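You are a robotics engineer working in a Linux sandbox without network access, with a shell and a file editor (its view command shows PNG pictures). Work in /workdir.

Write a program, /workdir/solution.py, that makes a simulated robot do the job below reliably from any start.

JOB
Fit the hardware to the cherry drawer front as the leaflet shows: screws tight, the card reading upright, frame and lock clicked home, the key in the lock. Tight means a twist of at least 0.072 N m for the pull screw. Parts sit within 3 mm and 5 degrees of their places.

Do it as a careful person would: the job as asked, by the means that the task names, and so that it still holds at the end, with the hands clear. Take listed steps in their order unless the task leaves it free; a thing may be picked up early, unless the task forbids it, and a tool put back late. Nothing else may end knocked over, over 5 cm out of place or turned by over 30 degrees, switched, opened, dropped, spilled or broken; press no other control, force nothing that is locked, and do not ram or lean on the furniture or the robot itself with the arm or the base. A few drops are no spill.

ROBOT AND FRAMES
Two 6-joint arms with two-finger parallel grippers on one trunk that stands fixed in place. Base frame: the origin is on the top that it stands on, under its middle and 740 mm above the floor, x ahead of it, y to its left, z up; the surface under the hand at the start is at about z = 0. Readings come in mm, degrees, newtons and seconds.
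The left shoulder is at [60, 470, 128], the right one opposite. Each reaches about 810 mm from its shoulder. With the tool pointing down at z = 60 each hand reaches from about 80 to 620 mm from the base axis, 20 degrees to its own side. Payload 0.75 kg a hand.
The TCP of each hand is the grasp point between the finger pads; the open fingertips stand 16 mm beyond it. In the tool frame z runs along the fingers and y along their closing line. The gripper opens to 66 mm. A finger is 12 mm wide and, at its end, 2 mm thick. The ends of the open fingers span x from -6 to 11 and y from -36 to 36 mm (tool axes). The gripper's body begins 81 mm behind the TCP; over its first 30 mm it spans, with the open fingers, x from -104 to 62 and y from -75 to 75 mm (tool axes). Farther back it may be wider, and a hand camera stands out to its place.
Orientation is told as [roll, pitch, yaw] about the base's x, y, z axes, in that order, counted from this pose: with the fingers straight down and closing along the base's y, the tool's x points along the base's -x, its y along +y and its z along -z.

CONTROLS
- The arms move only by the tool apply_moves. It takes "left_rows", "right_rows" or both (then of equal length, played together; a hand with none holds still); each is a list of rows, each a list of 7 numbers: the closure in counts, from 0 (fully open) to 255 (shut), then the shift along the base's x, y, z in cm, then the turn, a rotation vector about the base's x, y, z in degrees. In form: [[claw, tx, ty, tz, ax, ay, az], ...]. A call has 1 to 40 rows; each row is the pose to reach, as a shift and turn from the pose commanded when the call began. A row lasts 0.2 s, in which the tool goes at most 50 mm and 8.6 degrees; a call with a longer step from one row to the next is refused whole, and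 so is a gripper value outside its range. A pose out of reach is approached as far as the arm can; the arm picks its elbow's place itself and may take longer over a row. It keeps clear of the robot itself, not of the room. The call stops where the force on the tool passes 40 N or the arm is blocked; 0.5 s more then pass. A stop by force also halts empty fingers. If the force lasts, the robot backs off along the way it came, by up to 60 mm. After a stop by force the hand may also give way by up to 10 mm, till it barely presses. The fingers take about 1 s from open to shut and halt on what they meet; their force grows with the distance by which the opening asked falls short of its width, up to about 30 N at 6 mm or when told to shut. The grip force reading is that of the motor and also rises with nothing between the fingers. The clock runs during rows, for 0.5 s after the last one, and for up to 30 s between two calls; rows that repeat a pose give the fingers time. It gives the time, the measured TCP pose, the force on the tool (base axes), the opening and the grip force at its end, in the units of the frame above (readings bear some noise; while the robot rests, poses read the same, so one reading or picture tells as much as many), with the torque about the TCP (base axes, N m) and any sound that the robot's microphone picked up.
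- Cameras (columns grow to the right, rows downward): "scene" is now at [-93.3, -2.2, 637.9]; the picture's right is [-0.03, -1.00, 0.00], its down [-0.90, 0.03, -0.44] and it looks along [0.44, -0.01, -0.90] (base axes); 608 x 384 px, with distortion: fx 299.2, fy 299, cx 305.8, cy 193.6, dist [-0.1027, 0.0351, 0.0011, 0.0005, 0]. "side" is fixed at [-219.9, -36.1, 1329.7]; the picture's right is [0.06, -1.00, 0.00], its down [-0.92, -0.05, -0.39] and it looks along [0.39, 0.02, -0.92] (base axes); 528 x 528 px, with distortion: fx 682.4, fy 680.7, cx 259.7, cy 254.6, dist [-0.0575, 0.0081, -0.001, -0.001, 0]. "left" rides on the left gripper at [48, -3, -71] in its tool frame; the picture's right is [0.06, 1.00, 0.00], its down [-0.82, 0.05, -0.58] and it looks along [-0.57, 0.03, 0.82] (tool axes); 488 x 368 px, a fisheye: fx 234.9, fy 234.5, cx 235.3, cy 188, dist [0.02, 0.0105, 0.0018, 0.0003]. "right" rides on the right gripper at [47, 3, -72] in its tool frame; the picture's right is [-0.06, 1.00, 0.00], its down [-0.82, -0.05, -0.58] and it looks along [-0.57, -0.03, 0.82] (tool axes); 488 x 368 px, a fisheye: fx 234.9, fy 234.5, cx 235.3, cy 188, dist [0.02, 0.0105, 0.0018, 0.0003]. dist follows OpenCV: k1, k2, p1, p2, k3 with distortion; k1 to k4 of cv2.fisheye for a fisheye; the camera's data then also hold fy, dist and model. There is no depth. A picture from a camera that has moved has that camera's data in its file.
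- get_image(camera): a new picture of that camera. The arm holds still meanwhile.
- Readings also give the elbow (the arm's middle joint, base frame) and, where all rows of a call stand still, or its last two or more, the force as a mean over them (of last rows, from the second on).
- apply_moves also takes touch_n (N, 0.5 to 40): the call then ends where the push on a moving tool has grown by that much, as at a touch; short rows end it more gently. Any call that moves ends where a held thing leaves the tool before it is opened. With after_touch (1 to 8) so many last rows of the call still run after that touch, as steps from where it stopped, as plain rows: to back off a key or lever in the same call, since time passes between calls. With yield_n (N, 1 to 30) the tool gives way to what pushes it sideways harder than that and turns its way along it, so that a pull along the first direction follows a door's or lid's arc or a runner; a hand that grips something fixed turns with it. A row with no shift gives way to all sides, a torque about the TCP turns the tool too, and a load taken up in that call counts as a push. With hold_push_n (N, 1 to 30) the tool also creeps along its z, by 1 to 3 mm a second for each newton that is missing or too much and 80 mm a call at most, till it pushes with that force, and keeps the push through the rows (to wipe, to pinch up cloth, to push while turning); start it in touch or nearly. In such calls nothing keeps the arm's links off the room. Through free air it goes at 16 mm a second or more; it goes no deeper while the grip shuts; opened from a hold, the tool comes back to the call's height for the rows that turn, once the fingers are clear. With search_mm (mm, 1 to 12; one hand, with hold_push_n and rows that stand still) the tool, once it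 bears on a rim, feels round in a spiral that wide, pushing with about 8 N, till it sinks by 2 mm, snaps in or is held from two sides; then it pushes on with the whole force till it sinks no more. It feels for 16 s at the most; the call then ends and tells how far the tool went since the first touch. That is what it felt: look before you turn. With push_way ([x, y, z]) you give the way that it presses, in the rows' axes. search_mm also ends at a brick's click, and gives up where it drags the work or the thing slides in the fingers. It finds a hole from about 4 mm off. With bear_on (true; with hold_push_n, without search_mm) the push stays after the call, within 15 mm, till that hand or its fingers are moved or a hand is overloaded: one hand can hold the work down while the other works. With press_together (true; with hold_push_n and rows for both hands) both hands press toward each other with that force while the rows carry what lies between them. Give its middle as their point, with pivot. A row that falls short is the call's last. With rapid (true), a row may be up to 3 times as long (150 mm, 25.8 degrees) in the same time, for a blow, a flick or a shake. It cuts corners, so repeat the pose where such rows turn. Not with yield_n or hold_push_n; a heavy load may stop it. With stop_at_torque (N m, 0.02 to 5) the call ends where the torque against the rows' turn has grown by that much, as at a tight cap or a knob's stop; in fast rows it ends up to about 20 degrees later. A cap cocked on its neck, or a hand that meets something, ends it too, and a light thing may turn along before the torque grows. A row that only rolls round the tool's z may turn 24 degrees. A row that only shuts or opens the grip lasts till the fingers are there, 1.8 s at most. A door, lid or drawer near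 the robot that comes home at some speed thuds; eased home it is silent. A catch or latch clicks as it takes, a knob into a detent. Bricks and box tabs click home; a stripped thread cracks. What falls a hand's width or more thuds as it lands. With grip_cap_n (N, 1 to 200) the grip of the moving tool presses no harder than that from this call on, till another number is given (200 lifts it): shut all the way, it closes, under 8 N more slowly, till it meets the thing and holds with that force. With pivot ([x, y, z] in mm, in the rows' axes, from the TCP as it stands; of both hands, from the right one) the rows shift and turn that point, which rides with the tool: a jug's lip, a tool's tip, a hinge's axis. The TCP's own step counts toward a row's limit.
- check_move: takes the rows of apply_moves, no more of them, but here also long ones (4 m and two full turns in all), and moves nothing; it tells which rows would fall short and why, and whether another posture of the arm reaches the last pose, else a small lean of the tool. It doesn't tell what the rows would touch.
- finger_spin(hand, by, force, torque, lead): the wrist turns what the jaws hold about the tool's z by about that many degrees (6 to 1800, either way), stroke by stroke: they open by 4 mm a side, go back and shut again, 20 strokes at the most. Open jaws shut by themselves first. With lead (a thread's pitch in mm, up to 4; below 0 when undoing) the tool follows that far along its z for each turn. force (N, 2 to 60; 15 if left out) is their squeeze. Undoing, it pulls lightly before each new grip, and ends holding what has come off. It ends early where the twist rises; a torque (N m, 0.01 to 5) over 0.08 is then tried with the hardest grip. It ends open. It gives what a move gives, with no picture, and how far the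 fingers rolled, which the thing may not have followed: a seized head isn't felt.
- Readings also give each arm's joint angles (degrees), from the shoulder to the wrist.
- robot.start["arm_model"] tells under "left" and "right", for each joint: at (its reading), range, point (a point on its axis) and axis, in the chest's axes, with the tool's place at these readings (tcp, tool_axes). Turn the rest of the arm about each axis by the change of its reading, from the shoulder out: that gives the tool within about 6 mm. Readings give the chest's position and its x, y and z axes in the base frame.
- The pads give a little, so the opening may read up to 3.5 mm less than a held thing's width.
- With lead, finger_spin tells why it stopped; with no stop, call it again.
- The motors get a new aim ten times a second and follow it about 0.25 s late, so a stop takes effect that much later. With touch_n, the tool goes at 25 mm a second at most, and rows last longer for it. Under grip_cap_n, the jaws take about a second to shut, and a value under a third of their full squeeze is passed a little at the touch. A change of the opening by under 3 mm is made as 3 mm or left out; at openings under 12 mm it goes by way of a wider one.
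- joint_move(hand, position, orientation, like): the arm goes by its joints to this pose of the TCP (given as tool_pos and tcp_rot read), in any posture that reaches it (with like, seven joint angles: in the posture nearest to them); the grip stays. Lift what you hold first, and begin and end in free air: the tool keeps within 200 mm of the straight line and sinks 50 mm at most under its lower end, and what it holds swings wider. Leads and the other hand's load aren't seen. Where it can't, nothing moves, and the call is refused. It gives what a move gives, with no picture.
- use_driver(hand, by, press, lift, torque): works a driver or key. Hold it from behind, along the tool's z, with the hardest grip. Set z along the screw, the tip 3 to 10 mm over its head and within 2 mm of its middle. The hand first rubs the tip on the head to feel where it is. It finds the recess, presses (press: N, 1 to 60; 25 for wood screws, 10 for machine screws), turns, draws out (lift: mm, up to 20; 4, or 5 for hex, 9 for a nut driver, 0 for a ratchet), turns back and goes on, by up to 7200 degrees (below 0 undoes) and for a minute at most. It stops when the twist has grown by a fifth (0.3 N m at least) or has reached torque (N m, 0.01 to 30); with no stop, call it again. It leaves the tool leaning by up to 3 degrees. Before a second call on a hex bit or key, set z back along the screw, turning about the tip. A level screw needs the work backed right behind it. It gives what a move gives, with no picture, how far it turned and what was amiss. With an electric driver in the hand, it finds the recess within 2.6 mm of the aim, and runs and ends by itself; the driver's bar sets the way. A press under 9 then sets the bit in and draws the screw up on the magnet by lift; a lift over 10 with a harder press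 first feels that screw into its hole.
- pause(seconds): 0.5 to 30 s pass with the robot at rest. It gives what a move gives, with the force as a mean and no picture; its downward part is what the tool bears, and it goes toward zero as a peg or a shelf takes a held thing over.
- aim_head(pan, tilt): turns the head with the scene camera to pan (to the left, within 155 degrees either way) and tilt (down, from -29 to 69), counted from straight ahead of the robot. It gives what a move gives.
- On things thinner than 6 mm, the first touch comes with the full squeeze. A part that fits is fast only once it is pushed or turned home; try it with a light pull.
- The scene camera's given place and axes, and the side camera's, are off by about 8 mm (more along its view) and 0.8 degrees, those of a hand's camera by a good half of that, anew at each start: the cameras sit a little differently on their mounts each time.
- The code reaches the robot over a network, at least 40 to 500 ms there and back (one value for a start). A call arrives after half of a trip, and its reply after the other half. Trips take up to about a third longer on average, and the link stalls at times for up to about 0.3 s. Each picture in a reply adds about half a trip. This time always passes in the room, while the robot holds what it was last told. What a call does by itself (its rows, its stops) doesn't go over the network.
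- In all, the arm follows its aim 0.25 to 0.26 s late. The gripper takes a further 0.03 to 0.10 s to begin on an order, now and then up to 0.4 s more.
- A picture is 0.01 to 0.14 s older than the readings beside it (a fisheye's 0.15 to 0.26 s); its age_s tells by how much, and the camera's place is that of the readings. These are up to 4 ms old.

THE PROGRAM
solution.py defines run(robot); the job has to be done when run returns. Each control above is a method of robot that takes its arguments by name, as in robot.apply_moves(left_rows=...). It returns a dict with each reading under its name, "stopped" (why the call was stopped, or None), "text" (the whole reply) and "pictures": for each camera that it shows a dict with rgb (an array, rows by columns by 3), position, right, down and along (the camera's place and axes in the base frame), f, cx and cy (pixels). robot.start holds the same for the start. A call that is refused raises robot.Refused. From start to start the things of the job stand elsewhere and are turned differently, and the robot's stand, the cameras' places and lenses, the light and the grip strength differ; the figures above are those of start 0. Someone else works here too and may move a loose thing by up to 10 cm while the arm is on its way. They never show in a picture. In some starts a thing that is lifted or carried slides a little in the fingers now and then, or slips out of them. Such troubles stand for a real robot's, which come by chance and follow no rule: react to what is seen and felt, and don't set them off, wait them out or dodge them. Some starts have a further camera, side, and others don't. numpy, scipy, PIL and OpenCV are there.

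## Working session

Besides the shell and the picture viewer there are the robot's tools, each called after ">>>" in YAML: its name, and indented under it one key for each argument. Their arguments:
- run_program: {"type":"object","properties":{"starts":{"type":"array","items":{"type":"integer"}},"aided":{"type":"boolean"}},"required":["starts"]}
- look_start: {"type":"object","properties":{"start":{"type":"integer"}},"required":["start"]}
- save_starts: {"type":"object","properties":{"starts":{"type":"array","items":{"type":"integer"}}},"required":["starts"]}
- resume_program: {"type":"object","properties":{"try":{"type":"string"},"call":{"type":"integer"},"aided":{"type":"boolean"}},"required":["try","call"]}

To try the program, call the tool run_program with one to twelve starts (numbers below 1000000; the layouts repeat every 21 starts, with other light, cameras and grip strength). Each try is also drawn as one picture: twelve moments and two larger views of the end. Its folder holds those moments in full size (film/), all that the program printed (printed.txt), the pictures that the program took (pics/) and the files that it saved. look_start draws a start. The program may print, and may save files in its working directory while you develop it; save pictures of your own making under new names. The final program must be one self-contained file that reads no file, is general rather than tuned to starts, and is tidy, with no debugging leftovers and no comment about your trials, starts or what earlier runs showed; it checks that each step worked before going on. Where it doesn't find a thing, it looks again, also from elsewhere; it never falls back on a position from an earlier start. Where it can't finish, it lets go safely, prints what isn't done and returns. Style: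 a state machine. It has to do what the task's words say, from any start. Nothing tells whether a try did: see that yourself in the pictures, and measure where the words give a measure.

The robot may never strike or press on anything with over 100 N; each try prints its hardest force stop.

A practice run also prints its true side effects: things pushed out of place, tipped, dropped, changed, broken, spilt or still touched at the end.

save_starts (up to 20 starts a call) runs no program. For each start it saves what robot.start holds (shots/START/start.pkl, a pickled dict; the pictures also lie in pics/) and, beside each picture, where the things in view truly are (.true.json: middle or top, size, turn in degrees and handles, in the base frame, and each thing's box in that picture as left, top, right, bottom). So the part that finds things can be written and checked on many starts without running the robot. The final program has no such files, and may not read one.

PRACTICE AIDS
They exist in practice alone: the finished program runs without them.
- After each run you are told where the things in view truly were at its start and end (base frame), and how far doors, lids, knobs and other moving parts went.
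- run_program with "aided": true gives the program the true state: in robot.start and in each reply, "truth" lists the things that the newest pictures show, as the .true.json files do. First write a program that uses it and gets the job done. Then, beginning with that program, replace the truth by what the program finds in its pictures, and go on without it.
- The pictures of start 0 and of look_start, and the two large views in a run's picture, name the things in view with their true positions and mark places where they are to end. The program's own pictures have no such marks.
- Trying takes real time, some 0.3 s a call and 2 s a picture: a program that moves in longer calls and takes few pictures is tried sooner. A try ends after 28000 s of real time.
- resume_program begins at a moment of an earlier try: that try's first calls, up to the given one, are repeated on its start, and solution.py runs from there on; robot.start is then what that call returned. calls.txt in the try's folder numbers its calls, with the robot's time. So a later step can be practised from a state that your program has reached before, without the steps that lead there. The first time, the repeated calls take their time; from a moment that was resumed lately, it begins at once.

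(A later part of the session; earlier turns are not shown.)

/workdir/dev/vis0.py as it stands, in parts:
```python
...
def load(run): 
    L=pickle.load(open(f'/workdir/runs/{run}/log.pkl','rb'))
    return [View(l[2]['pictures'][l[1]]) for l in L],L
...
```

>>> run_program:
  starts: [0,5,11]

```text
start 0: the program ran to its end; ended at 167 s after 105 calls; force stops 0; side effects: none; picture: runs/016_start0/film.png
truly, at the start (base frame, mm): cherry drawer front middle [232.0, -15.0, 10.0], turned -83.0 degrees; pull backplate middle [387.0, 289.0, 26.0], turned -88.0 degrees; drawer pull middle [503.0, 293.0, 31.0], turned -88.0 degrees; label card middle [183.0, -358.0, 31.0], turned -52.0 degrees; lock ring middle [328.0, 288.0, 26.0], turned -88.0 degrees; drawer key middle [331.0, 228.0, 25.0], turned -88.0 degrees; pull screw middle [234.0, -257.0, 32.0], turned -78.0 degrees; pull screw middle [273.0, -249.0, 32.0], turned -78.0 degrees; card frame middle [448.0, 291.0, 16.0], turned -88.0 degrees; drawer lock middle [326.0, 348.0, 16.0], turned -88.0 degrees; hardware board middle [413.0, 290.0, 14.0], turned -88.0 degrees; electric cross screwdriver middle [382.0, -285.0, 159.0], turned -99.0 degrees; way bar (green end pushed in: it drives in; red: o middle [377.0, -284.0, 108.0], slid to 5.0 (shut -5.0, open 5.0); electric cross screwdriver shaft middle [383.0, -285.0, 55.0], turned to -0.0 degrees (shut 0.0, open 360.0); screw block middle [253.0, -253.0, 15.0], turned -78.0 degrees; cross screwdriver middle [370.0, -367.0, 101.0], turned -99.0 degrees
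truly, at the end (base frame, mm): cherry drawer front middle [232.0, -15.0, 10.0], turned -83.0 degrees; pull backplate middle [387.0, 289.0, 26.0], turned -88.0 degrees; drawer pull middle [503.0, 293.0, 31.0], turned -88.0 degrees; label card middle [183.0, -358.0, 31.0], turned -52.0 degrees; lock ring middle [328.0, 288.0, 26.0], turned -88.0 degrees; drawer key middle [331.0, 228.0, 25.0], turned -88.0 degrees; pull screw middle [234.0, -257.0, 32.0], turned -78.0 degrees; pull screw middle [273.0, -249.0, 32.0], turned -78.0 degrees; card frame middle [448.0, 291.0, 16.0], turned -88.0 degrees; drawer lock middle [326.0, 348.0, 16.0], turned -88.0 degrees; screw block middle [253.0, -253.0, 15.0], turned -78.0 degrees; hardware board middle [413.0, 290.0, 14.0], turned -88.0 degrees; electric cross screwdriver middle [382.0, -285.0, 159.0], turned -99.0 degrees; way bar (green end pushed in: it drives in; red: o middle [377.0, -284.0, 108.0], slid to 5.0 (shut -5.0, open 5.0); card rest middle [183.0, -358.0, 15.0], turned -52.0 degrees; cross screwdriver middle [370.0, -367.0, 101.0], turned -99.0 degrees
truly, parts that move: way bar (green end pushed in: it drives in; red: o slides from -5 (shut) to 5 (open) mm: 5 at the start, 5 to 5 on the way, 5 at the end; electric cross screwdriver shaft turns from 0 (shut) to 360 (open) degrees: -0 at the start, -0 to -0 on the way, -0 at the end

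start 5: the program ran to its end; ended at 166 s after 105 calls; force stops 0; side effects: none; picture: runs/016_start5/film.png
truly, at the start (base frame, mm): cherry drawer front middle [316.0, -47.0, 10.0], turned -112.0 degrees; pull backplate middle [312.0, 271.0, 26.0], turned -92.0 degrees; drawer pull middle [428.0, 266.0, 31.0], turned -92.0 degrees; label card middle [176.0, -336.0, 31.0], turned -55.0 degrees; lock ring middle [253.0, 273.0, 26.0], turned -92.0 degrees; drawer key middle [252.0, 213.0, 25.0], turned -92.0 degrees; pull screw middle [263.0, -298.0, 32.0], turned -96.0 degrees; pull screw middle [303.0, -302.0, 32.0], turned -96.0 degrees; card frame middle [373.0, 268.0, 16.0], turned -92.0 degrees; drawer lock middle [256.0, 333.0, 16.0], turned -92.0 degrees; electric cross screwdriver middle [444.0, -309.0, 159.0], turned -94.0 degrees; way bar (green end pushed in: it drives in; red: o middle [440.0, -308.0, 108.0], slid to 5.0 (shut -5.0, open 5.0); hardware board middle [338.0, 270.0, 14.0], turned -92.0 degrees; electric cross screwdriver shaft middle [445.0, -309.0, 55.0], turned to -0.0 degrees (shut 0.0, open 360.0); screw block middle [283.0, -300.0, 15.0], turned -96.0 degrees; drawer front leaflet middle [685.0, -48.0, 133.0], turned -84.0 degrees
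truly, at the end (base frame, mm): cherry drawer front middle [316.0, -47.0, 10.0], turned -112.0 degrees; pull backplate middle [312.0, 271.0, 26.0], turned -92.0 degrees; drawer pull middle [428.0, 266.0, 31.0], turned -92.0 degrees; label card middle [176.0, -336.0, 31.0], turned -55.0 degrees; lock ring middle [253.0, 273.0, 26.0], turned -92.0 degrees; drawer key middle [252.0, 213.0, 25.0], turned -92.0 degrees; pull screw middle [263.0, -298.0, 32.0], turned -96.0 degrees; pull screw middle [303.0, -302.0, 32.0], turned -96.0 degrees; card frame middle [373.0, 268.0, 16.0], turned -92.0 degrees; drawer lock middle [256.0, 333.0, 16.0], turned -92.0 degrees; hardware board middle [338.0, 270.0, 14.0], turned -92.0 degrees; card rest middle [176.0, -336.0, 15.0], turned -55.0 degrees; screw block middle [283.0, -300.0, 15.0], turned -96.0 degrees; electric cross screwdriver middle [444.0, -309.0, 159.0], turned -94.0 degrees; way bar (green end pushed in: it drives in; red: o middle [440.0, -308.0, 108.0], slid to 5.0 (shut -5.0, open 5.0); electric cross screwdriver shaft middle [445.0, -309.0, 55.0], turned to -0.0 degrees (shut 0.0, open 360.0)
truly, parts that move: way bar (green end pushed in: it drives in; red: o slides from -5 (shut) to 5 (open) mm: 5 at the start, 5 to 5 on the way, 5 at the end; electric cross screwdriver shaft turns from 0 (shut) to 360 (open) degrees: -0 at the start, -0 to -0 on the way, -0 at the end

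start 11: the program ran to its end; ended at 176 s after 105 calls; force stops 0; side effects: none; picture: runs/016_start11/film.png
truly, at the start (base frame, mm): cherry drawer front middle [279.0, -53.0, 10.0], turned -101.0 degrees; pull backplate middle [257.0, 250.0, 26.0], turned -87.0 degrees; drawer pull middle [372.0, 257.0, 31.0], turned -87.0 degrees; label card middle [267.0, -390.0, 31.0], turned -66.0 degrees; lock ring middle [198.0, 246.0, 26.0], turned -87.0 degrees; drawer key middle [202.0, 186.0, 25.0], turned -87.0 degrees; pull screw middle [299.0, -278.0, 32.0], turned -99.0 degrees; pull screw middle [339.0, -284.0, 32.0], turned -99.0 degrees; card frame middle [318.0, 253.0, 16.0], turned -87.0 degrees; drawer lock middle [194.0, 306.0, 16.0], turned -87.0 degrees; electric cross screwdriver middle [483.0, -265.0, 159.0], turned -86.0 degrees; hardware board middle [283.0, 251.0, 14.0], turned -87.0 degrees; way bar (green end pushed in: it drives in; red: o middle [478.0, -265.0, 108.0], slid to 5.0 (shut -5.0, open 5.0); screw block middle [319.0, -281.0, 15.0], turned -99.0 degrees; cross screwdriver middle [490.0, -348.0, 101.0], turned -86.0 degrees; tool block middle [487.0, -307.0, 35.0], turned -86.0 degrees
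truly, at the end (base frame, mm): cherry drawer front middle [279.0, -53.0, 10.0], turned -101.0 degrees; pull backplate middle [257.0, 250.0, 26.0], turned -87.0 degrees; drawer pull middle [372.0, 257.0, 31.0], turned -87.0 degrees; label card middle [267.0, -390.0, 31.0], turned -66.0 degrees; lock ring middle [198.0, 246.0, 26.0], turned -87.0 degrees; drawer key middle [202.0, 186.0, 25.0], turned -87.0 degrees; pull screw middle [299.0, -278.0, 32.0], turned -99.0 degrees; pull screw middle [339.0, -284.0, 32.0], turned -99.0 degrees; card frame middle [318.0, 253.0, 16.0], turned -87.0 degrees; drawer lock middle [194.0, 306.0, 16.0], turned -87.0 degrees; hardware board middle [283.0, 251.0, 14.0], turned -87.0 degrees; screw block middle [319.0, -281.0, 15.0], turned -99.0 degrees; card rest middle [267.0, -390.0, 15.0], turned -66.0 degrees; electric cross screwdriver middle [483.0, -265.0, 159.0], turned -86.0 degrees; way bar (green end pushed in: it drives in; red: o middle [478.0, -265.0, 108.0], slid to 5.0 (shut -5.0, open 5.0); electric cross screwdriver shaft middle [483.0, -265.0, 55.0], turned to -0.0 degrees (shut 0.0, open 360.0)
truly, parts that move: way bar (green end pushed in: it drives in; red: o slides from -5 (shut) to 5 (open) mm: 5 at the start, 5 to 5 on the way, 5 at the end; electric cross screwdriver shaft turns from 0 (shut) to 360 (open) degrees: -0 at the start, -0 to -0 on the way, -0 at the end
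```

```bash
cd /workdir; ls -d runs/01[6-9]*; cat > /tmp/an.py <<'E'
import pickle,numpy as np,sys,glob
np.set_printoptions(linewidth=200,suppress=True,precision=2)
for run in sorted(glob.glob('runs/01[6-9]*')):
  L=pickle.load(open(run+'/fr.pkl','rb'))
  for side in('left','right'):
    S=[l for l in L if l[1]==side and isinstance(l[0],tuple)]; sh=np.array([60,470 if side=='left' else -470])
    sg=np.array([l[0] for l in S]); E=np.array([l[2]-l[3] for l in S]); re=np.array([np.linalg.norm(np.array(l[4][:2])-sh)*np.sign(l[3][1]+11.3*0) for l in S]); 
    re=np.array([(np.array(l[4][:2])-sh)@(l[5][:2,3]-sh)/np.linalg.norm(l[5][:2,3]-sh) for l in S])/100; r=np.array([np.linalg.norm(l[5][:2,3]-sh) for l in S])/100
    print(run,side,set(l[-1] for l in S))
    for j in range(6):
        f={1:np.c_[np.ones(len(S)),r-4,re-1],2:np.c_[np.ones(len(S)),r-re-2.8]}.get(j,np.ones((len(S),1)))
        A=np.c_[f,f*sg[:,[j]]]; x=np.linalg.lstsq(A,E[:,j],rcond=None)[0]; print('  j%d mid'%j,x[:f.shape[1]],'half',x[f.shape[1]:],'sd %.2f'%(E[:,j]-A@x).std(),end='\n' if j in(1,2,5) else '')
E
python3 /tmp/an.py
```

```text
runs/016_start0
runs/016_start11
runs/016_start5
runs/016_start0 left {None}
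  j0 mid [0.07] half [0.1] sd 0.11  j1 mid [-0.28 -1.96  1.61] half [ 0.94 -0.95  1.19] sd 0.32
  j2 mid [-0.44  0.72] half [0.28 0.25] sd 0.67
  j3 mid [-0.09] half [0.17] sd 0.11  j4 mid [0.1] half [0.13] sd 0.54  j5 mid [0.09] half [0.11] sd 0.15
runs/016_start0 right {None}
  j0 mid [-0.32] half [0.09] sd 0.18  j1 mid [ 0.2  -2.15  1.79] half [ 0.85 -1.01  1.25] sd 0.45
  j2 mid [-0.11  0.47] half [0.27 0.29] sd 0.91
  j3 mid [0.47] half [0.18] sd 0.14  j4 mid [-0.44] half [0.15] sd 0.72  j5 mid [-0.33] half [0.09] sd 0.28
runs/016_start11 left {None}
  j0 mid [0.33] half [0.07] sd 0.18  j1 mid [-0.28 -1.37  1.03] half [ 1.02 -0.43  0.61] sd 0.30
  j2 mid [-0.34 -0.12] half [0.39 0.35] sd 0.56
  j3 mid [-0.5] half [0.2] sd 0.12  j4 mid [-0.] half [0.23] sd 0.46  j5 mid [0.4] half [0.06] sd 0.29
runs/016_start11 right {None}
  j0 mid [-0.28] half [0.14] sd 0.17  j1 mid [-0.03 -2.18  1.79] half [ 0.99 -0.59  0.77] sd 0.32
  j2 mid [-0.21  1.94] half [ 0.41 -0.1 ] sd 0.62
  j3 mid [0.41] half [0.15] sd 0.12  j4 mid [-0.44] half [0.1] sd 0.54  j5 mid [-0.32] half [0.12] sd 0.27
runs/016_start5 left {None}
  j0 mid [0.3] half [0.07] sd 0.15  j1 mid [-0.16 -1.15  0.78] half [ 0.95 -0.55  0.76] sd 0.26
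  j2 mid [-0.52  0.01] half [ 0.25 -0.04] sd 0.56
  j3 mid [-0.41] half [0.2] sd 0.14  j4 mid [-0.03] half [0.2] sd 0.49  j5 mid [0.24] half [0.08] sd 0.24
runs/016_start5 right {None}
  j0 mid [-0.24] half [0.08] sd 0.17  j1 mid [ 0.23 -1.77  1.35] half [ 1.08 -0.06  0.26] sd 0.43
  j2 mid [-0.22  1.68] half [ 0.42 -0.52] sd 0.80
  j3 mid [0.44] half [0.16] sd 0.12  j4 mid [-0.48] half [0.08] sd 0.70  j5 mid [-0.25] half [0.06] sd 0.26
```

```bash
cd /workdir && ls -la . src dev runs && cat build.py && cat dev/wrap.py
```

```text
.:
total 80
drwxr-xr-x  8 agent agent  4096 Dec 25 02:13 .
drwxr-xr-x 22 root  root   4096 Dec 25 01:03 ..
-rw-r--r--  1 agent agent   610 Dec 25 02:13 build.py
drwxr-xr-x  2 agent agent  4096 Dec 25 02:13 dev
drwxr-xr-x  2 agent agent  4096 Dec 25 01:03 pics
drwxr-xr-x 21 agent agent  4096 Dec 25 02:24 runs
drwxr-xr-x 22 agent agent  4096 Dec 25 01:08 shots
-rw-r--r--  1 agent agent 38484 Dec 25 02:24 solution.py
drwxr-xr-x  2 agent agent  4096 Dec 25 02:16 src
drwxr-xr-x  3 agent agent  4096 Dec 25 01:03 start0

dev:
total 80
drwxr-xr-x 2 agent agent 4096 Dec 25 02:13 .
drwxr-xr-x 8 agent agent 4096 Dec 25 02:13 ..
-rw-r--r-- 1 agent agent 1439 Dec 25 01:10 base0.py
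-rw-r--r-- 1 agent agent 1464 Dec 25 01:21 fr.py
-rw-r--r-- 1 agent agent 1485 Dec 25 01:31 fr2.py
-rw-r--r-- 1 agent agent  699 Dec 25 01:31 fr3.py
-rw-r--r-- 1 agent agent  507 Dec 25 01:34 fr4.py
-rw-r--r-- 1 agent agent  988 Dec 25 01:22 g1.py
-rw-r--r-- 1 agent agent 3745 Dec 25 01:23 g2.py
-rw-r--r-- 1 agent agent  668 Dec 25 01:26 g3.py
-rw-r--r-- 1 agent agent 2363 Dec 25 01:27 g4.py
-rw-r--r-- 1 agent agent  702 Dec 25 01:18 kin.py
-rw-r--r-- 1 agent agent 2172 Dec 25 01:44 lay.py
-rw-r--r-- 1 agent agent 1344 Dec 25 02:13 lib.py
-rw-r--r-- 1 agent agent  667 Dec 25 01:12 mont.py
-rw-r--r-- 1 agent agent  989 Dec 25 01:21 plot.py
-rw-r--r-- 1 agent agent  615 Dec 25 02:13 show.py
-rw-r--r-- 1 agent agent 7781 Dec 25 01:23 vis0.py
-rw-r--r-- 1 agent agent 2672 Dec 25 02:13 wrap.py

runs:
total 84
drwxr-xr-x 21 agent agent 4096 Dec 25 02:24 .
drwxr-xr-x  8 agent agent 4096 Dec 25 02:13 ..
drwxr-xr-x  3 agent agent 4096 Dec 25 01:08 002_start1
drwxr-xr-x  4 agent agent 4096 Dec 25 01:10 003_start0
drwxr-xr-x  4 agent agent 4096 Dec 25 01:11 004_start0
drwxr-xr-x  4 agent agent 4096 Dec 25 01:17 005_start0
drwxr-xr-x  4 agent agent 4096 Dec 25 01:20 006_start0
drwxr-xr-x  4 agent agent 4096 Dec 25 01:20 006_start7
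drwxr-xr-x  4 agent agent 4096 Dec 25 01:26 007_start0
drwxr-xr-x  4 agent agent 4096 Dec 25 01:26 007_start4
drwxr-xr-x  4 agent agent 4096 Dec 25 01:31 008_start0
drwxr-xr-x  4 agent agent 4096 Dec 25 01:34 009_start0
drwxr-xr-x  4 agent agent 4096 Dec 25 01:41 010_start0
drwxr-xr-x  4 agent agent 4096 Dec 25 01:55 011_start0
drwxr-xr-x  4 agent agent 4096 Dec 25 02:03 012_start0
drwxr-xr-x  4 agent agent 4096 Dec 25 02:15 013_start0
drwxr-xr-x  4 agent agent 4096 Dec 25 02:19 014_start0
drwxr-xr-x  4 agent agent 4096 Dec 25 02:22 015_start0
drwxr-xr-x  4 agent agent 4096 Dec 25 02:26 016_start0
drwxr-xr-x  4 agent agent 4096 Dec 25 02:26 016_start11
drwxr-xr-x  4 agent agent 4096 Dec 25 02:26 016_start5

src:
total 56
drwxr-xr-x 2 agent agent 4096 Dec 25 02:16 .
drwxr-xr-x 8 agent agent 4096 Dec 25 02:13 ..
-rw-r--r-- 1 agent agent 1622 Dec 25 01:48 10_geom.py
-rw-r--r-- 1 agent agent 3200 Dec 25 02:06 20_camera.py
-rw-r--r-- 1 agent agent 5505 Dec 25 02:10 25_edges.py
-rw-r--r-- 1 agent agent 4002 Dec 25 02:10 30_survey.py
-rw-r--r-- 1 agent agent 2237 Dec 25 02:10 40_models.py
-rw-r--r-- 1 agent agent 2235 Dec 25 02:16 45_parts.py
-rw-r--r-- 1 agent agent 7325 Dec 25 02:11 50_arm.py
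-rw-r--r-- 1 agent agent 3078 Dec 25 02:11 60_turn.py
-rw-r--r-- 1 agent agent 5105 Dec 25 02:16 70_job.py
"""build.py [final] | [stop=a,b] [resume=runs/x/state_NNNN.pkl] [first=state] [extra=file] [patch=code]"""
import sys,glob
a=dict((x.split('=',1)+[''])[:2] for x in sys.argv[1:])
s=''.join(open(f).read() for f in sorted(glob.glob('/workdir/src/*.py')))
if 'final' not in a:
    if 'extra' in a: s+='\n'+open(a['extra']).read()
    s+='\nSTOP=%r; FIRST=%r; PATCH=%r; RESUME=%r\n'%(a.get('stop','').split(','),a.get('first'),a.get('patch',''),open(a['resume'],'rb').read() if 'resume' in a else None)+open('/workdir/dev/wrap.py').read()
open('/workdir/solution.py','w').write(s); compile(s,'solution.py','exec')


# ================= dev wrapper (never in the final program)
import pickle,glob,os,traceback,time
np.set_printoptions(precision=2,suppress=True,linewidth=160)
class Spy:
    def __init__(s,r): s.r=r; s.start=r.start; s.Refused=r.Refused; s.n=0; s.t=r.start.get('time_s',0); s.truth={}; s.log=open('log.txt','w'); s.pic=None
    def __getattr__(s,k):
        f=getattr(s.r,k)
        def g(**kw):
            o=f(**kw); s.n+=1; s.t=o.get('time_s',s.t)
            for t in o.get('truth') or []:
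                if isinstance(t,dict): s.truth[t['name']]=t
            extra=[l for l in o.get('text','').split('\n') if not l.startswith(('time_s','left_','right_','chest','head pan','left joints','right joints','taken','truth'))]
            hs=[h for h in('left','right') if h+'_rows' in kw or kw.get('hand')==h]
            s.log.write(f"{s.n} {s.t} {k} {[(a,b) for a,b in kw.items() if 'rows' not in a]} "+' '.join(f"{h[0]} {o.get(h+'_tool_pos')} {o.get(h+'_tcp_rot')} F{o.get(h+'_contact_force')} w{o.get(h+'_grip_width')} g{o.get(h+'_grasp_force')}" for h in hs)+f" {o.get('stopped') or ''} {extra if extra else ''}\n"); s.log.flush()
            return o
        return g
SPY=None; NF=[0]
_fit=fit
def fit(pairs,T,spread,*a,**k):
    T2,m=_fit(pairs,T,spread,*a,**k); NF[0]+=1; v,M=pairs[-1]
    who=sys._getframe(1).f_code.co_name
    SPY.log.write(f"   fit{NF[0]} {who} match {m:.2f} d {(inv(T)@T2)[:3,3]} {rotvec((inv(T)@T2)[:3,:3])} at {T2[:3,3]} yaw {heading(T2):.2f} tilt {np.degrees(T2[:2,2])}\n")
    pickle.dump((who,[(dict(v.__dict__,image=v.image.astype(np.uint8)),M) for v,M in pairs],T,spread,T2,m),open(f'fit{NF[0]:03d}.pkl','wb'))
    return T2,m
import sys
def _state(j):
    return {k:({a:b for a,b in v.__dict__.items() if a!='robot'} if isinstance(v,Arm) else v) for k,v in j.__dict__.items() if k!='robot'}
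_step=Job.step
def _st(j,state):
    SPY.log.write(f'=== {state} after call {SPY.n} t={SPY.t}\n'); pickle.dump((state,SPY.t,SPY.n,_state(j)),open(f'state_{SPY.n:04d}.pkl','wb'))
    if state in STOP: return 'done'
    return _step(j,state)
Job.step=_st
def run(robot):
    global SPY
    SPY=Spy(robot); t=robot.start.get('time_s',0); t0=time.time()
    if RESUME and t>0:
        state,_,n,d=pickle.loads(RESUME); SPY.n=n
        j=Job.__new__(Job); j.robot=SPY
        for k,v in d.items():
            if k in('left','right'):
                a=Arm.__new__(Arm); a.__dict__.update(v); a.robot=SPY; v=a
            setattr(j,k,v)
        for a in(j.left,j.right): a.read(SPY.pause(seconds=.5))
        exec(PATCH)
        j.run(FIRST or state)
    else: Job(SPY).run()
    SPY.log.write('real %.0f s\n'%(time.time()-t0)); SPY.log.close()
```

```bash
cd /workdir && cat src/10_geom.py src/20_camera.py src/25_edges.py
```

```text
import math

import cv2
import numpy as np
from numpy.linalg import inv, norm
from scipy.optimize import least_squares

DOWN = np.diag([-1., 1., -1.])      # tool axes with the fingers straight down


# ---------------------------------------------------------------- geometry

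def rotation(vec):
    """Rotation matrix of a rotation vector in degrees."""
    return cv2.Rodrigues(np.radians(np.asarray(vec, float)))[0]


def rotvec(R):
    """Rotation vector, in degrees, of a rotation matrix."""
    axis = np.array([R[2, 1] - R[1, 2], R[0, 2] - R[2, 0], R[1, 0] - R[0, 1]]) / 2
    angle = math.atan2(norm(axis), (np.trace(R) - 1) / 2)
    return np.degrees(axis * angle / max(norm(axis), 1e-12))


def pose(R=np.eye(3), t=(0, 0, 0)):
    T = np.eye(4)
    T[:3, :3], T[:3, 3] = R, t
    return T


def shift(x=0., y=0., z=0.):
    return pose(t=(x, y, z))


def planar(x, y, yaw=0., z=0.):
    return pose(rotation((0, 0, yaw)), (x, y, z))


def hand_down(x, y, z, yaw):
    return pose(rotation((0, 0, yaw)) @ DOWN, (x, y, z))


def apply(T, points):
    return np.asarray(points, float) @ T[:3, :3].T + T[:3, 3]


def nudged(T, x):
    """T moved in its own axes by a shift x[:3] and a rotation vector x[3:]."""
    return T @ pose(rotation(x[3:6]), x[:3])


def heading(T):
    """Yaw of a thing lying flat, or of a hand pointing down."""
    return math.degrees(math.atan2(-T[0, 1], T[1, 1]))


def wrap(angle, period=360.):
    return (angle + period / 2) % period - period / 2


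def blend(A, B, f):
    return pose(rotation(f * rotvec(B[:3, :3] @ A[:3, :3].T)) @ A[:3, :3], A[:3, 3] + f * (B[:3, 3] - A[:3, 3]))


# ---------------------------------------------------------------- pictures and edge fitting

class View:
    """One picture with its lens and its pose T in the base frame."""

    def __init__(self, picture, mount=np.eye(4)):
        self.image = np.asarray(picture['rgb'], np.float32)
        u, _, vt = np.linalg.svd(np.array([picture['right'], picture['down'], picture['along']]).T)
        self.T = pose(u @ vt, picture['position']) @ mount
        self.focal = np.array([picture['f'], picture.get('fy', picture['f'])])
        self.centre = np.array([picture['cx'], picture['cy']])
        self.dist = np.array(picture.get('dist', np.zeros(5)))
        self.fisheye = picture.get('model') == 'fisheye'
        self.hidden = np.zeros(self.image.shape[:2], np.uint8)
        if self.fisheye:
            self.hidden[:] = 1
            cv2.circle(self.hidden, tuple(int(c) for c in self.centre), int(1.12 * self.focal[0]), 0, -1)
        self.hidden[:3] = self.hidden[-3:] = self.hidden[:, :3] = self.hidden[:, -3:] = 1

    def pixels(self, T, points):
        """Pixels of points that are given in the frame T."""
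        P, k = apply(inv(self.T) @ T, points), self.dist
        if self.fisheye:
            r = np.hypot(P[..., 0], P[..., 1]) + 1e-9
            angle = np.minimum(np.arctan2(r, P[..., 2]), 1.7)
            a2 = angle * angle
            gain = angle * (1 + a2 * (k[0] + a2 * (k[1] + a2 * (k[2] + a2 * k[3])))) / r
            return P[..., :2] * gain[..., None] * self.focal + self.centre
        x, y = np.moveaxis(P[..., :2] / np.maximum(P[..., 2:], 1), -1, 0)
        r2 = x * x + y * y
        gain = 1 + r2 * (k[0] + r2 * (k[1] + r2 * k[4]))
        bent = [x * gain + 2 * k[2] * x * y + k[3] * (r2 + 2 * x * x),
                y * gain + 2 * k[3] * x * y + k[2] * (r2 + 2 * y * y)]
        return np.stack(bent, -1) * self.focal + self.centre

    def sample(self, uv, image=None, mode=cv2.INTER_CUBIC):
        """Values of the picture, or of an image of its size, at a table of pixels."""
        uv = np.clip(uv, -9, 9999).astype(np.float32)
        return cv2.remap(self.image if image is None else image, uv[..., 0], uv[..., 1], mode)

    def sees(self, uv):
        height, width = self.hidden.shape
        index = np.clip(np.round(uv), 0, (width - 1, height - 1)).astype(int)
        return self.hidden[index[..., 1], index[..., 0]] == 0

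    def hide(self, T, corners, margin=3):
        """Leave out of all fits what a convex body with these corners covers."""
        corners = np.asarray(corners, float)
        f = np.linspace(0, 1, 9)[:, None, None, None]
        uv = self.pixels(T, (corners[:, None] * f + corners[None] * (1 - f)).reshape(-1, 3))
        hull = cv2.convexHull(np.round(uv).astype(np.int32))
        cv2.fillPoly(self.hidden, [hull], 1)
        cv2.polylines(self.hidden, [hull], True, 1, 2 * margin)

    def top_view(self, T, xs, ys, z):
        """The picture laid onto a level grid of the frame T (rows: xs), and where it is seen."""
        X, Y = np.meshgrid(xs, ys, indexing='ij')
        uv = self.pixels(T, np.stack([X, Y, np.full(X.shape, float(z))], -1))
        return self.sample(uv, mode=cv2.INTER_LINEAR), self.sees(uv)


# An edge model is a table of points on outlines that run anticlockwise as seen from above:
# point (3), tangent (3), colour weights of inside less outside (3, all 0 for any step), and the side
# from which the edge is clean (INSIDE: the camera stands over its inner side).
ANY, DARK, BRIGHT, WARM = (0, 0, 0), (-.33, -.33, -.33), (.33, .33, .33), (.5, 0, -.5)
BOTH, INSIDE, OUTSIDE = 0, 1, -1


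def edges(points, tangents, colour, side):
    return np.c_[points, tangents, np.tile([*colour, side], (len(points), 1))]


def line(a, b, count, colour, side=BOTH):
    a, b = np.array(a, float), np.array(b, float)
    f = (np.arange(count)[:, None] + .5) / count
    return edges(a + (b - a) * (.03 + .94 * f), np.tile((b - a) / norm(b - a), (count, 1)), colour, side)


def rectangle(x, y, z, w, h, counts, colour, side=BOTH):
    corners = [(x + a * w / 2, y + b * h / 2, z) for a, b in ((-1, -1), (1, -1), (1, 1), (-1, 1))]
    return np.vstack([line(corners[i], corners[(i + 1) % 4], counts[i % 2], colour, side) for i in range(4)])


def circle(x, y, z, r, count, colour, side=BOTH, span=(0, 360)):
    a = np.radians(span[0] + (span[1] - span[0]) * (np.arange(count) + .5) / count)
    return edges(np.c_[x + r * np.cos(a), y + r * np.sin(a), np.full(count, z)],
                 np.c_[-np.sin(a), np.cos(a), np.zeros(count)], colour, side)


def moved(T, model):
    return np.c_[apply(T, model[:, :3]), model[:, 3:6] @ T[:3, :3].T, model[:, 6:]]


def box(xs, ys, zs):
    return np.array([(x, y, z) for x in xs for y in ys for z in zs], float)


def project(view, T, model):
    """The part of a model that is clean from this view, its pixels and their outward normals."""
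    toward = (inv(T) @ view.T)[:2, 3] - model[:, :2]
    inward = toward[:, 1] * model[:, 3] - toward[:, 0] * model[:, 4]
    model = model[inward * model[:, 9] >= 0]
    uv = view.pixels(T, model[:, :3])
    along = view.pixels(T, model[:, :3] + .1 * model[:, 3:6]) - uv
    along /= norm(along, axis=1)[:, None] + 1e-9
    return model, uv, np.c_[-along[:, 1], along[:, 0]]


def contrast(steps, model):
    """Strength of colour steps (..., point, 3) as each point's weights count it."""
    weights = model[:, 6:9]
    return np.where(weights.any(1), (steps * weights).sum(-1), norm(steps, axis=-1) / 1.7)


def find_edges(view, T, model, reach):
    """Look across each model edge for the picture's edge: points, pixels found, normals, found or not."""
    model, uv, normals = project(view, T, model)
    seen = view.sees(uv)
    model, uv, normals = model[seen], uv[seen], normals[seen]
    if not len(model):
        return model[:, :3], uv, normals, np.zeros(0, bool)
    offsets = np.arange(-reach - 1.5, reach + 1.51, .5)
    across = uv + normals * offsets[:, None, None]
    profile = sum(view.sample(across + k * normals[:, ::-1] * (1, -1)) for k in (-1, 0, 1)) / 3
    strength = contrast(profile[:-2] - profile[2:], model)
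    middle = strength[1:-1]
    peaks = np.where((middle >= strength[:-2]) & (middle > strength[2:]), middle, 0)
    peaks = peaks * np.exp(-.5 * (offsets[2:-2, None] / reach) ** 2)
    i, k = peaks.argmax(0), np.arange(len(model))
    a, b, c = strength[i, k], strength[i + 1, k], strength[i + 2, k]
    found = uv + normals * (offsets[i + 2] + .25 * (a - c) / np.minimum(a - 2 * b + c, -1e-6))[:, None]
    return model[:, :3], found, normals, (peaks.max(0) > 4) & view.sees(found)


def fit(pairs, T, spread, reaches=(5, 3, 2, 1.5)):
    """Fit the pose T to (view, model) pairs; spread is how far it may be off in x, y, z and their turns.
    Returns the pose and the share of the model's visible points that lie on the picture's edges."""
    x, prior = np.zeros(6), np.diag(1 / np.square(np.array(spread, float)))
    for reach in reaches:
        found = [(view, *find_edges(view, nudged(T, x), model, reach)) for view, model in pairs]
        good = np.concatenate([f[4] for f in found])
        if good.sum() < 6:
            return T, 0.

        def misses(x):
            return np.concatenate([((v.pixels(nudged(T, x), P) - uv) * n).sum(1) for v, P, uv, n, _ in found])[good]

        for _ in range(4):
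            miss = misses(x)
            J = np.stack([(misses(x + step) - miss) / .02 for step in np.eye(6) * .02], 1)
            weights = 1 / (1 + (miss / max(reach / 4, .4)) ** 2) / max(reach / 3, .6) ** 2
            x = x - np.linalg.solve(J.T * weights @ J + prior, J.T * weights @ miss + prior @ x)
    return nudged(T, x), float((abs(misses(x)) < .9).sum() / len(good))


def spaced(limit, step):
    count = int(round(limit / step))
    return np.arange(-count, count + 1) * float(step)


def search(pairs, T, xs, ys, zs=(0,), yaws=(0,), blur=2.5):
    """Try all these shifts and turns of T, and return the one whose edges match best."""
    shifts, best = box(xs, ys, zs), (-np.inf, T)
    smooth = [cv2.GaussianBlur(view.image, (0, 0), blur) for view, _ in pairs]
    for yaw in yaws:
        turned, score = T @ planar(0, 0, yaw), 0
        for (view, model), image in zip(pairs, smooth):
            model, _, normals = project(view, turned, model)
            uv = view.pixels(turned, model[:, :3] + shifts[:, None])
            inner, outer = (view.sample(uv + s * blur * normals, image, cv2.INTER_LINEAR) for s in (-1, 1))
            score = score + (np.tanh(contrast(inner - outer, model) / 25) * view.sees(uv)).sum(1)
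        if score.max() > best[0]:
            best = (score.max(), turned @ shift(*shifts[score.argmax()]))
    return best[1]
```

```bash
cd /workdir && cat src/30_survey.py src/40_models.py src/45_parts.py
```

```text
# ---------------------------------------------------------------- finding things by colour

# Colours as log(R/B), log(R/G) and log brightness, each less that of the mat.
COLOURS = {'mat': (0, 0, 0), 'cherry': (1.11, .61, .1), 'walnut': (.73, .36, -.23), 'white': (.5, .25, .8),
           'tan': (1.07, .44, .2), 'brass': (1.6, .45, .3), 'red': (1.65, 1.2, 0), 'black': (.47, .24, -1.1)}


def frame_of(colour, z, w, h, band, x=0):
    """Four patches that surround a w by h rectangle."""
    return [(colour, .25, z, x, s * (h + band) / 2, w, band) for s in (-1, 1)] + \
           [(colour, .25, z, x + s * (w + band) / 2, 0, band, h) for s in (-1, 1)]


# How each thing looks from above: patches of (colour, weight, height, x, y, width, depth).
LOOKS = {
    'front': [('cherry', 1, 19, 0, 0, 340, 144), ('cherry', -.08, 19, 115, 32, 18, 18)]
    + [(c, -w, *r) for c, w, *r in frame_of('cherry', 19, 340, 144, 12)],
    'board': [('walnut', 1, 16, 0, 0, 190, 240), ('white', .15, 27, 0, -26, 150, 28)]
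    + [(c, -w, *r) for c, w, *r in frame_of('walnut', 16, 190, 240, 12)],
    'screws': [('tan', 1, 30, 0, 0, 50, 80), ('white', -1, 30, 0, 0, 50, 80)]
    + [(c, -w, *r) for c, w, *r in frame_of('tan', 30, 62, 92, 12)],
    'card': [('white', .6, 32, 0, -5, 76, 28), ('red', .6, 32, 0, 14, 76, 10)]
    + [(c, -w, *r) for c, w, *r in frame_of('white', 32, 80, 42, 12)],
    'driver': [('red', .3, 220, 0, 0, 36, 36), ('red', .3, 110, 0, 0, 30, 30), ('brass', .2, 180, 84, 0, 20, 20),
               ('brass', .2, 120, 84, 0, 16, 16), ('tan', .5, 70, 42, 0, 190, 70)]
    + [(c, -w / 2, *r) for c, w, *r in frame_of('red', 226, 46, 46, 12) + frame_of('tan', 70, 190, 70, 12, 42)],
}


def tint(rgb):
    logs = np.log(np.maximum(rgb, 0) + 8)
    return np.stack([logs[..., 0] - logs[..., 2], logs[..., 0] - logs[..., 1], logs.mean(-1)], -1)


def mat_tint(view):
    """The colour of the mat in this picture: the bluest part of the working area."""
    rgb, seen = view.top_view(np.eye(4), np.arange(80, 480, 4.), np.arange(-560, 560, 4.), 0)
    tints = tint(rgb)[seen]
    return np.median(tints[tints[:, 0] < np.percentile(tints[:, 0], 35)], 0)


def colour_maps(view, mat):
    """For each known colour, how surely each pixel has it."""
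    metric = np.array([[1 / .2, -.5 / .05, 0], [0, 1 / .05, 0], [0, 0, 1 / .35]])
    tints = (tint(view.image) - mat) @ metric
    far = np.stack([((tints - np.array(c) @ metric) ** 2).sum(-1) for c in COLOURS.values()])
    near = np.exp(-.5 * (far - far.min(0))).astype(np.float32)
    return dict(zip(COLOURS, near / near.sum(0)))


def spot(view, maps, patches, area=(70, 580, -520, 520), cell=4., yaws=range(-180, 180, 5)):
    """The place and turn at which these patches best match the picture, and how well."""
    xs, ys = np.arange(area[0], area[1], cell), np.arange(area[2], area[3], cell)
    X, Y = np.meshgrid(xs, ys, indexing='ij')
    layers = {}
    for colour, _, z, *_ in patches:
        uv = view.pixels(np.eye(4), np.stack([X, Y, np.full(X.shape, float(z))], -1))
        layers[colour, z] = view.sample(uv, maps[colour], cv2.INTER_LINEAR) * view.sees(uv)
    half = int(max(math.hypot(abs(x) + w / 2, abs(y) + h / 2) for *_, x, y, w, h in patches) / cell) + 1
    grid = np.stack(np.meshgrid(*[np.arange(-half, half + 1) * cell] * 2, indexing='ij'), -1)
    best = (-np.inf, None)
    for yaw in yaws:
        local = grid @ rotation((0, 0, yaw))[:2, :2]
        kernels = dict.fromkeys(layers, 0)
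        for colour, weight, z, x, y, w, h in patches:
            inside = np.clip((np.array([w, h]) / 2 - abs(local - (x, y))) / cell + .5, 0, 1).prod(-1)
            kernels[colour, z] = kernels[colour, z] + weight * inside / inside.sum()
        score = sum(cv2.filter2D(layers[k], -1, kernels[k], borderType=cv2.BORDER_CONSTANT) for k in layers)
        i, j = np.unravel_index(score.argmax(), score.shape)
        if score[i, j] > best[0]:
            best = (float(score[i, j]), planar(xs[i], ys[j], yaw))
    return best


# ---------------------------------------------------------------- shapes (mm)

TIP = 16            # the fingertips stand this far beyond the TCP
TOP = 19            # face of the drawer front; its frame has x toward the lock and y toward its top edge
PULL_ROW, CARD_ROW, LOCK_X, SCREW_X = -34, 32, 115, 60


def finger_edges(width):
    parts = []
    for s in (-1, 1):
        y = s * (width / 2 - .06)
        near, far, outer = np.array([4.83, y, TIP]), np.array([-4.83, y, TIP]), np.array([4.83, y + s * 1.92, TIP])
        for a, b, count in ((near, far, 8), (far, far + 40 * np.array([-.369, s * .103, -1]), 20),
                            (outer + 25 * np.array([.199, s * .431, -1]), outer, 14)):
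            parts.append(line(*(a, b)[::s], count, DARK))
    return np.vstack(parts)


def finger_bodies(width):
    """Corners of convex bodies that hold the fingers, in tool axes."""
    slices = ((TIP, -5, 5, 0, 2), (-14, -16, 11, 3, 15), (-45, -28, 20, 5, 38), (-75, -34, 26, 5, 55))
    rings = [[box((x0, x1), (s * (width / 2 + y0), s * (width / 2 + y1)), (z,)) for z, x0, x1, y0, y1 in slices]
             for s in (-1, 1)]
    return [np.vstack(r[i:i + 2]) for r in rings for i in range(3)]


def front_edges(fitted=()):
    """The drawer front's outline, and those of its holes and recesses that are still open."""
    parts = [rectangle(0, 0, TOP, 340, 144, (56, 20), WARM)]
    if 'plate' not in fitted:
        parts += [rectangle(0, PULL_ROW, TOP, 151.4, 29.6, (16, 6), DARK, INSIDE)]
        parts += [circle(s * SCREW_X, PULL_ROW, TOP - 1.2, 5.2, 14, DARK) for s in (-1, 1)]
    if 'card' not in fitted:
        parts += [rectangle(0, CARD_ROW, TOP, 77.6, 39.5, (12, 8), DARK, INSIDE)]
    if 'frame' not in fitted:
        parts += [circle(s * 47, CARD_ROW, TOP, 2.5, 10, DARK) for s in (-1, 1)]
    if 'ring' not in fitted:
        parts += [circle(LOCK_X, CARD_ROW, TOP, 15.75, 20, DARK, INSIDE)]
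        parts += [circle(LOCK_X, CARD_ROW, TOP - 1.2, 9.6, 7, DARK, BOTH, (a - 50, a + 50)) for a in (0, 180)]
        parts += [line((LOCK_X + s * 4, CARD_ROW + s * 8.1, TOP - 1.2), (LOCK_X - s * 4, CARD_ROW + s * 8.1, TOP - 1.2),
                       4, DARK) for s in (-1, 1)]
    return np.vstack(parts)


class Part:
    """A piece of hardware. Its frame lies in the middle of the face that it rests on when fitted."""

    def __init__(self, rest, home, width, grasp, body, outline):
        self.rest, self.home = shift(*rest), shift(*home)       # on its stand, and on the front
        self.width = width                                      # between the fingers
        self.grasp = pose(DOWN, (grasp[0], 0, grasp[1] + TIP))  # from the fingertips' x and z
        self.body, self.edges = box(*body), np.vstack(outline)


BRASS = (.5, .4, -.4)
PARTS = {
    'plate': Part((0, -26, 24), (0, PULL_ROW, TOP - 1.2), 28, (-16, 0), ((-75, 75), (-14, 14), (0, 3)),
                  [rectangle(0, 0, 3, 150, 28, (30, 8), ANY, INSIDE)]
                  + [circle(s * SCREW_X, 0, 3, 5.3, 14, ANY) for s in (-1, 1)]),
    'pull': Part((0, 90, 16), (0, PULL_ROW, TOP + 1.8), 10, (-12, 24), ((-70, 70), (-9, 9), (-6, 36)),
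                 [moved(planar(0, 0, a), np.vstack([
                     line((70, -9, 3.4), (70, 9, 3.4), 7, ANY, INSIDE), circle(SCREW_X, 0, 3.4, 2.7, 10, ANY),
                     line((52, -9, 3.4), (70, -9, 3.4), 7, ANY, INSIDE), line((70, 9, 3.4), (52, 9, 3.4), 7, ANY, INSIDE),
                     line((-36, -5, 31), (36, -5, 31), 16, ANY)])) for a in (0, 180)]),
    'frame': Part((0, 35, 19), (0, CARD_ROW, TOP), 48, (0, -1), ((-52, 52), (-24, 24), (-10, 3)),
                  [rectangle(0, 0, 3, 102.8, 47.4, (22, 12), ANY, INSIDE), rectangle(0, 0, 3, 70.7, 32.5, (14, 8), ANY)]),
    'ring': Part((0, -85, 24), (LOCK_X, CARD_ROW, TOP - 1.2), 30, (0, 0), ((-15, 15), (-15, 15), (0, 4)),
                 [circle(0, 0, 4, 15, 36, ANY, INSIDE), circle(0, 0, 0, 15, 36, ANY, OUTSIDE)]),
    'lock': Part((-60, -85, 24), (LOCK_X, CARD_ROW, TOP + 2.8), 24, (0, -1), ((-12, 12), (-12, 12), (-20, 4)),
                 [circle(0, 0, 4, 10.7, 30, ANY, INSIDE), rectangle(0, 0, 4, 7.5, 2.5, (4, 2), DARK)]),
}


def board_edges(gone=()):
    """The hardware board's outline and those of the parts that are still on it."""
    return np.vstack([rectangle(0, 0, 16, 190, 240, (26, 32), (.4, 0, -.6), INSIDE)]
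                     + [moved(part.rest, part.edges) for name, part in PARTS.items() if name not in gone])
```

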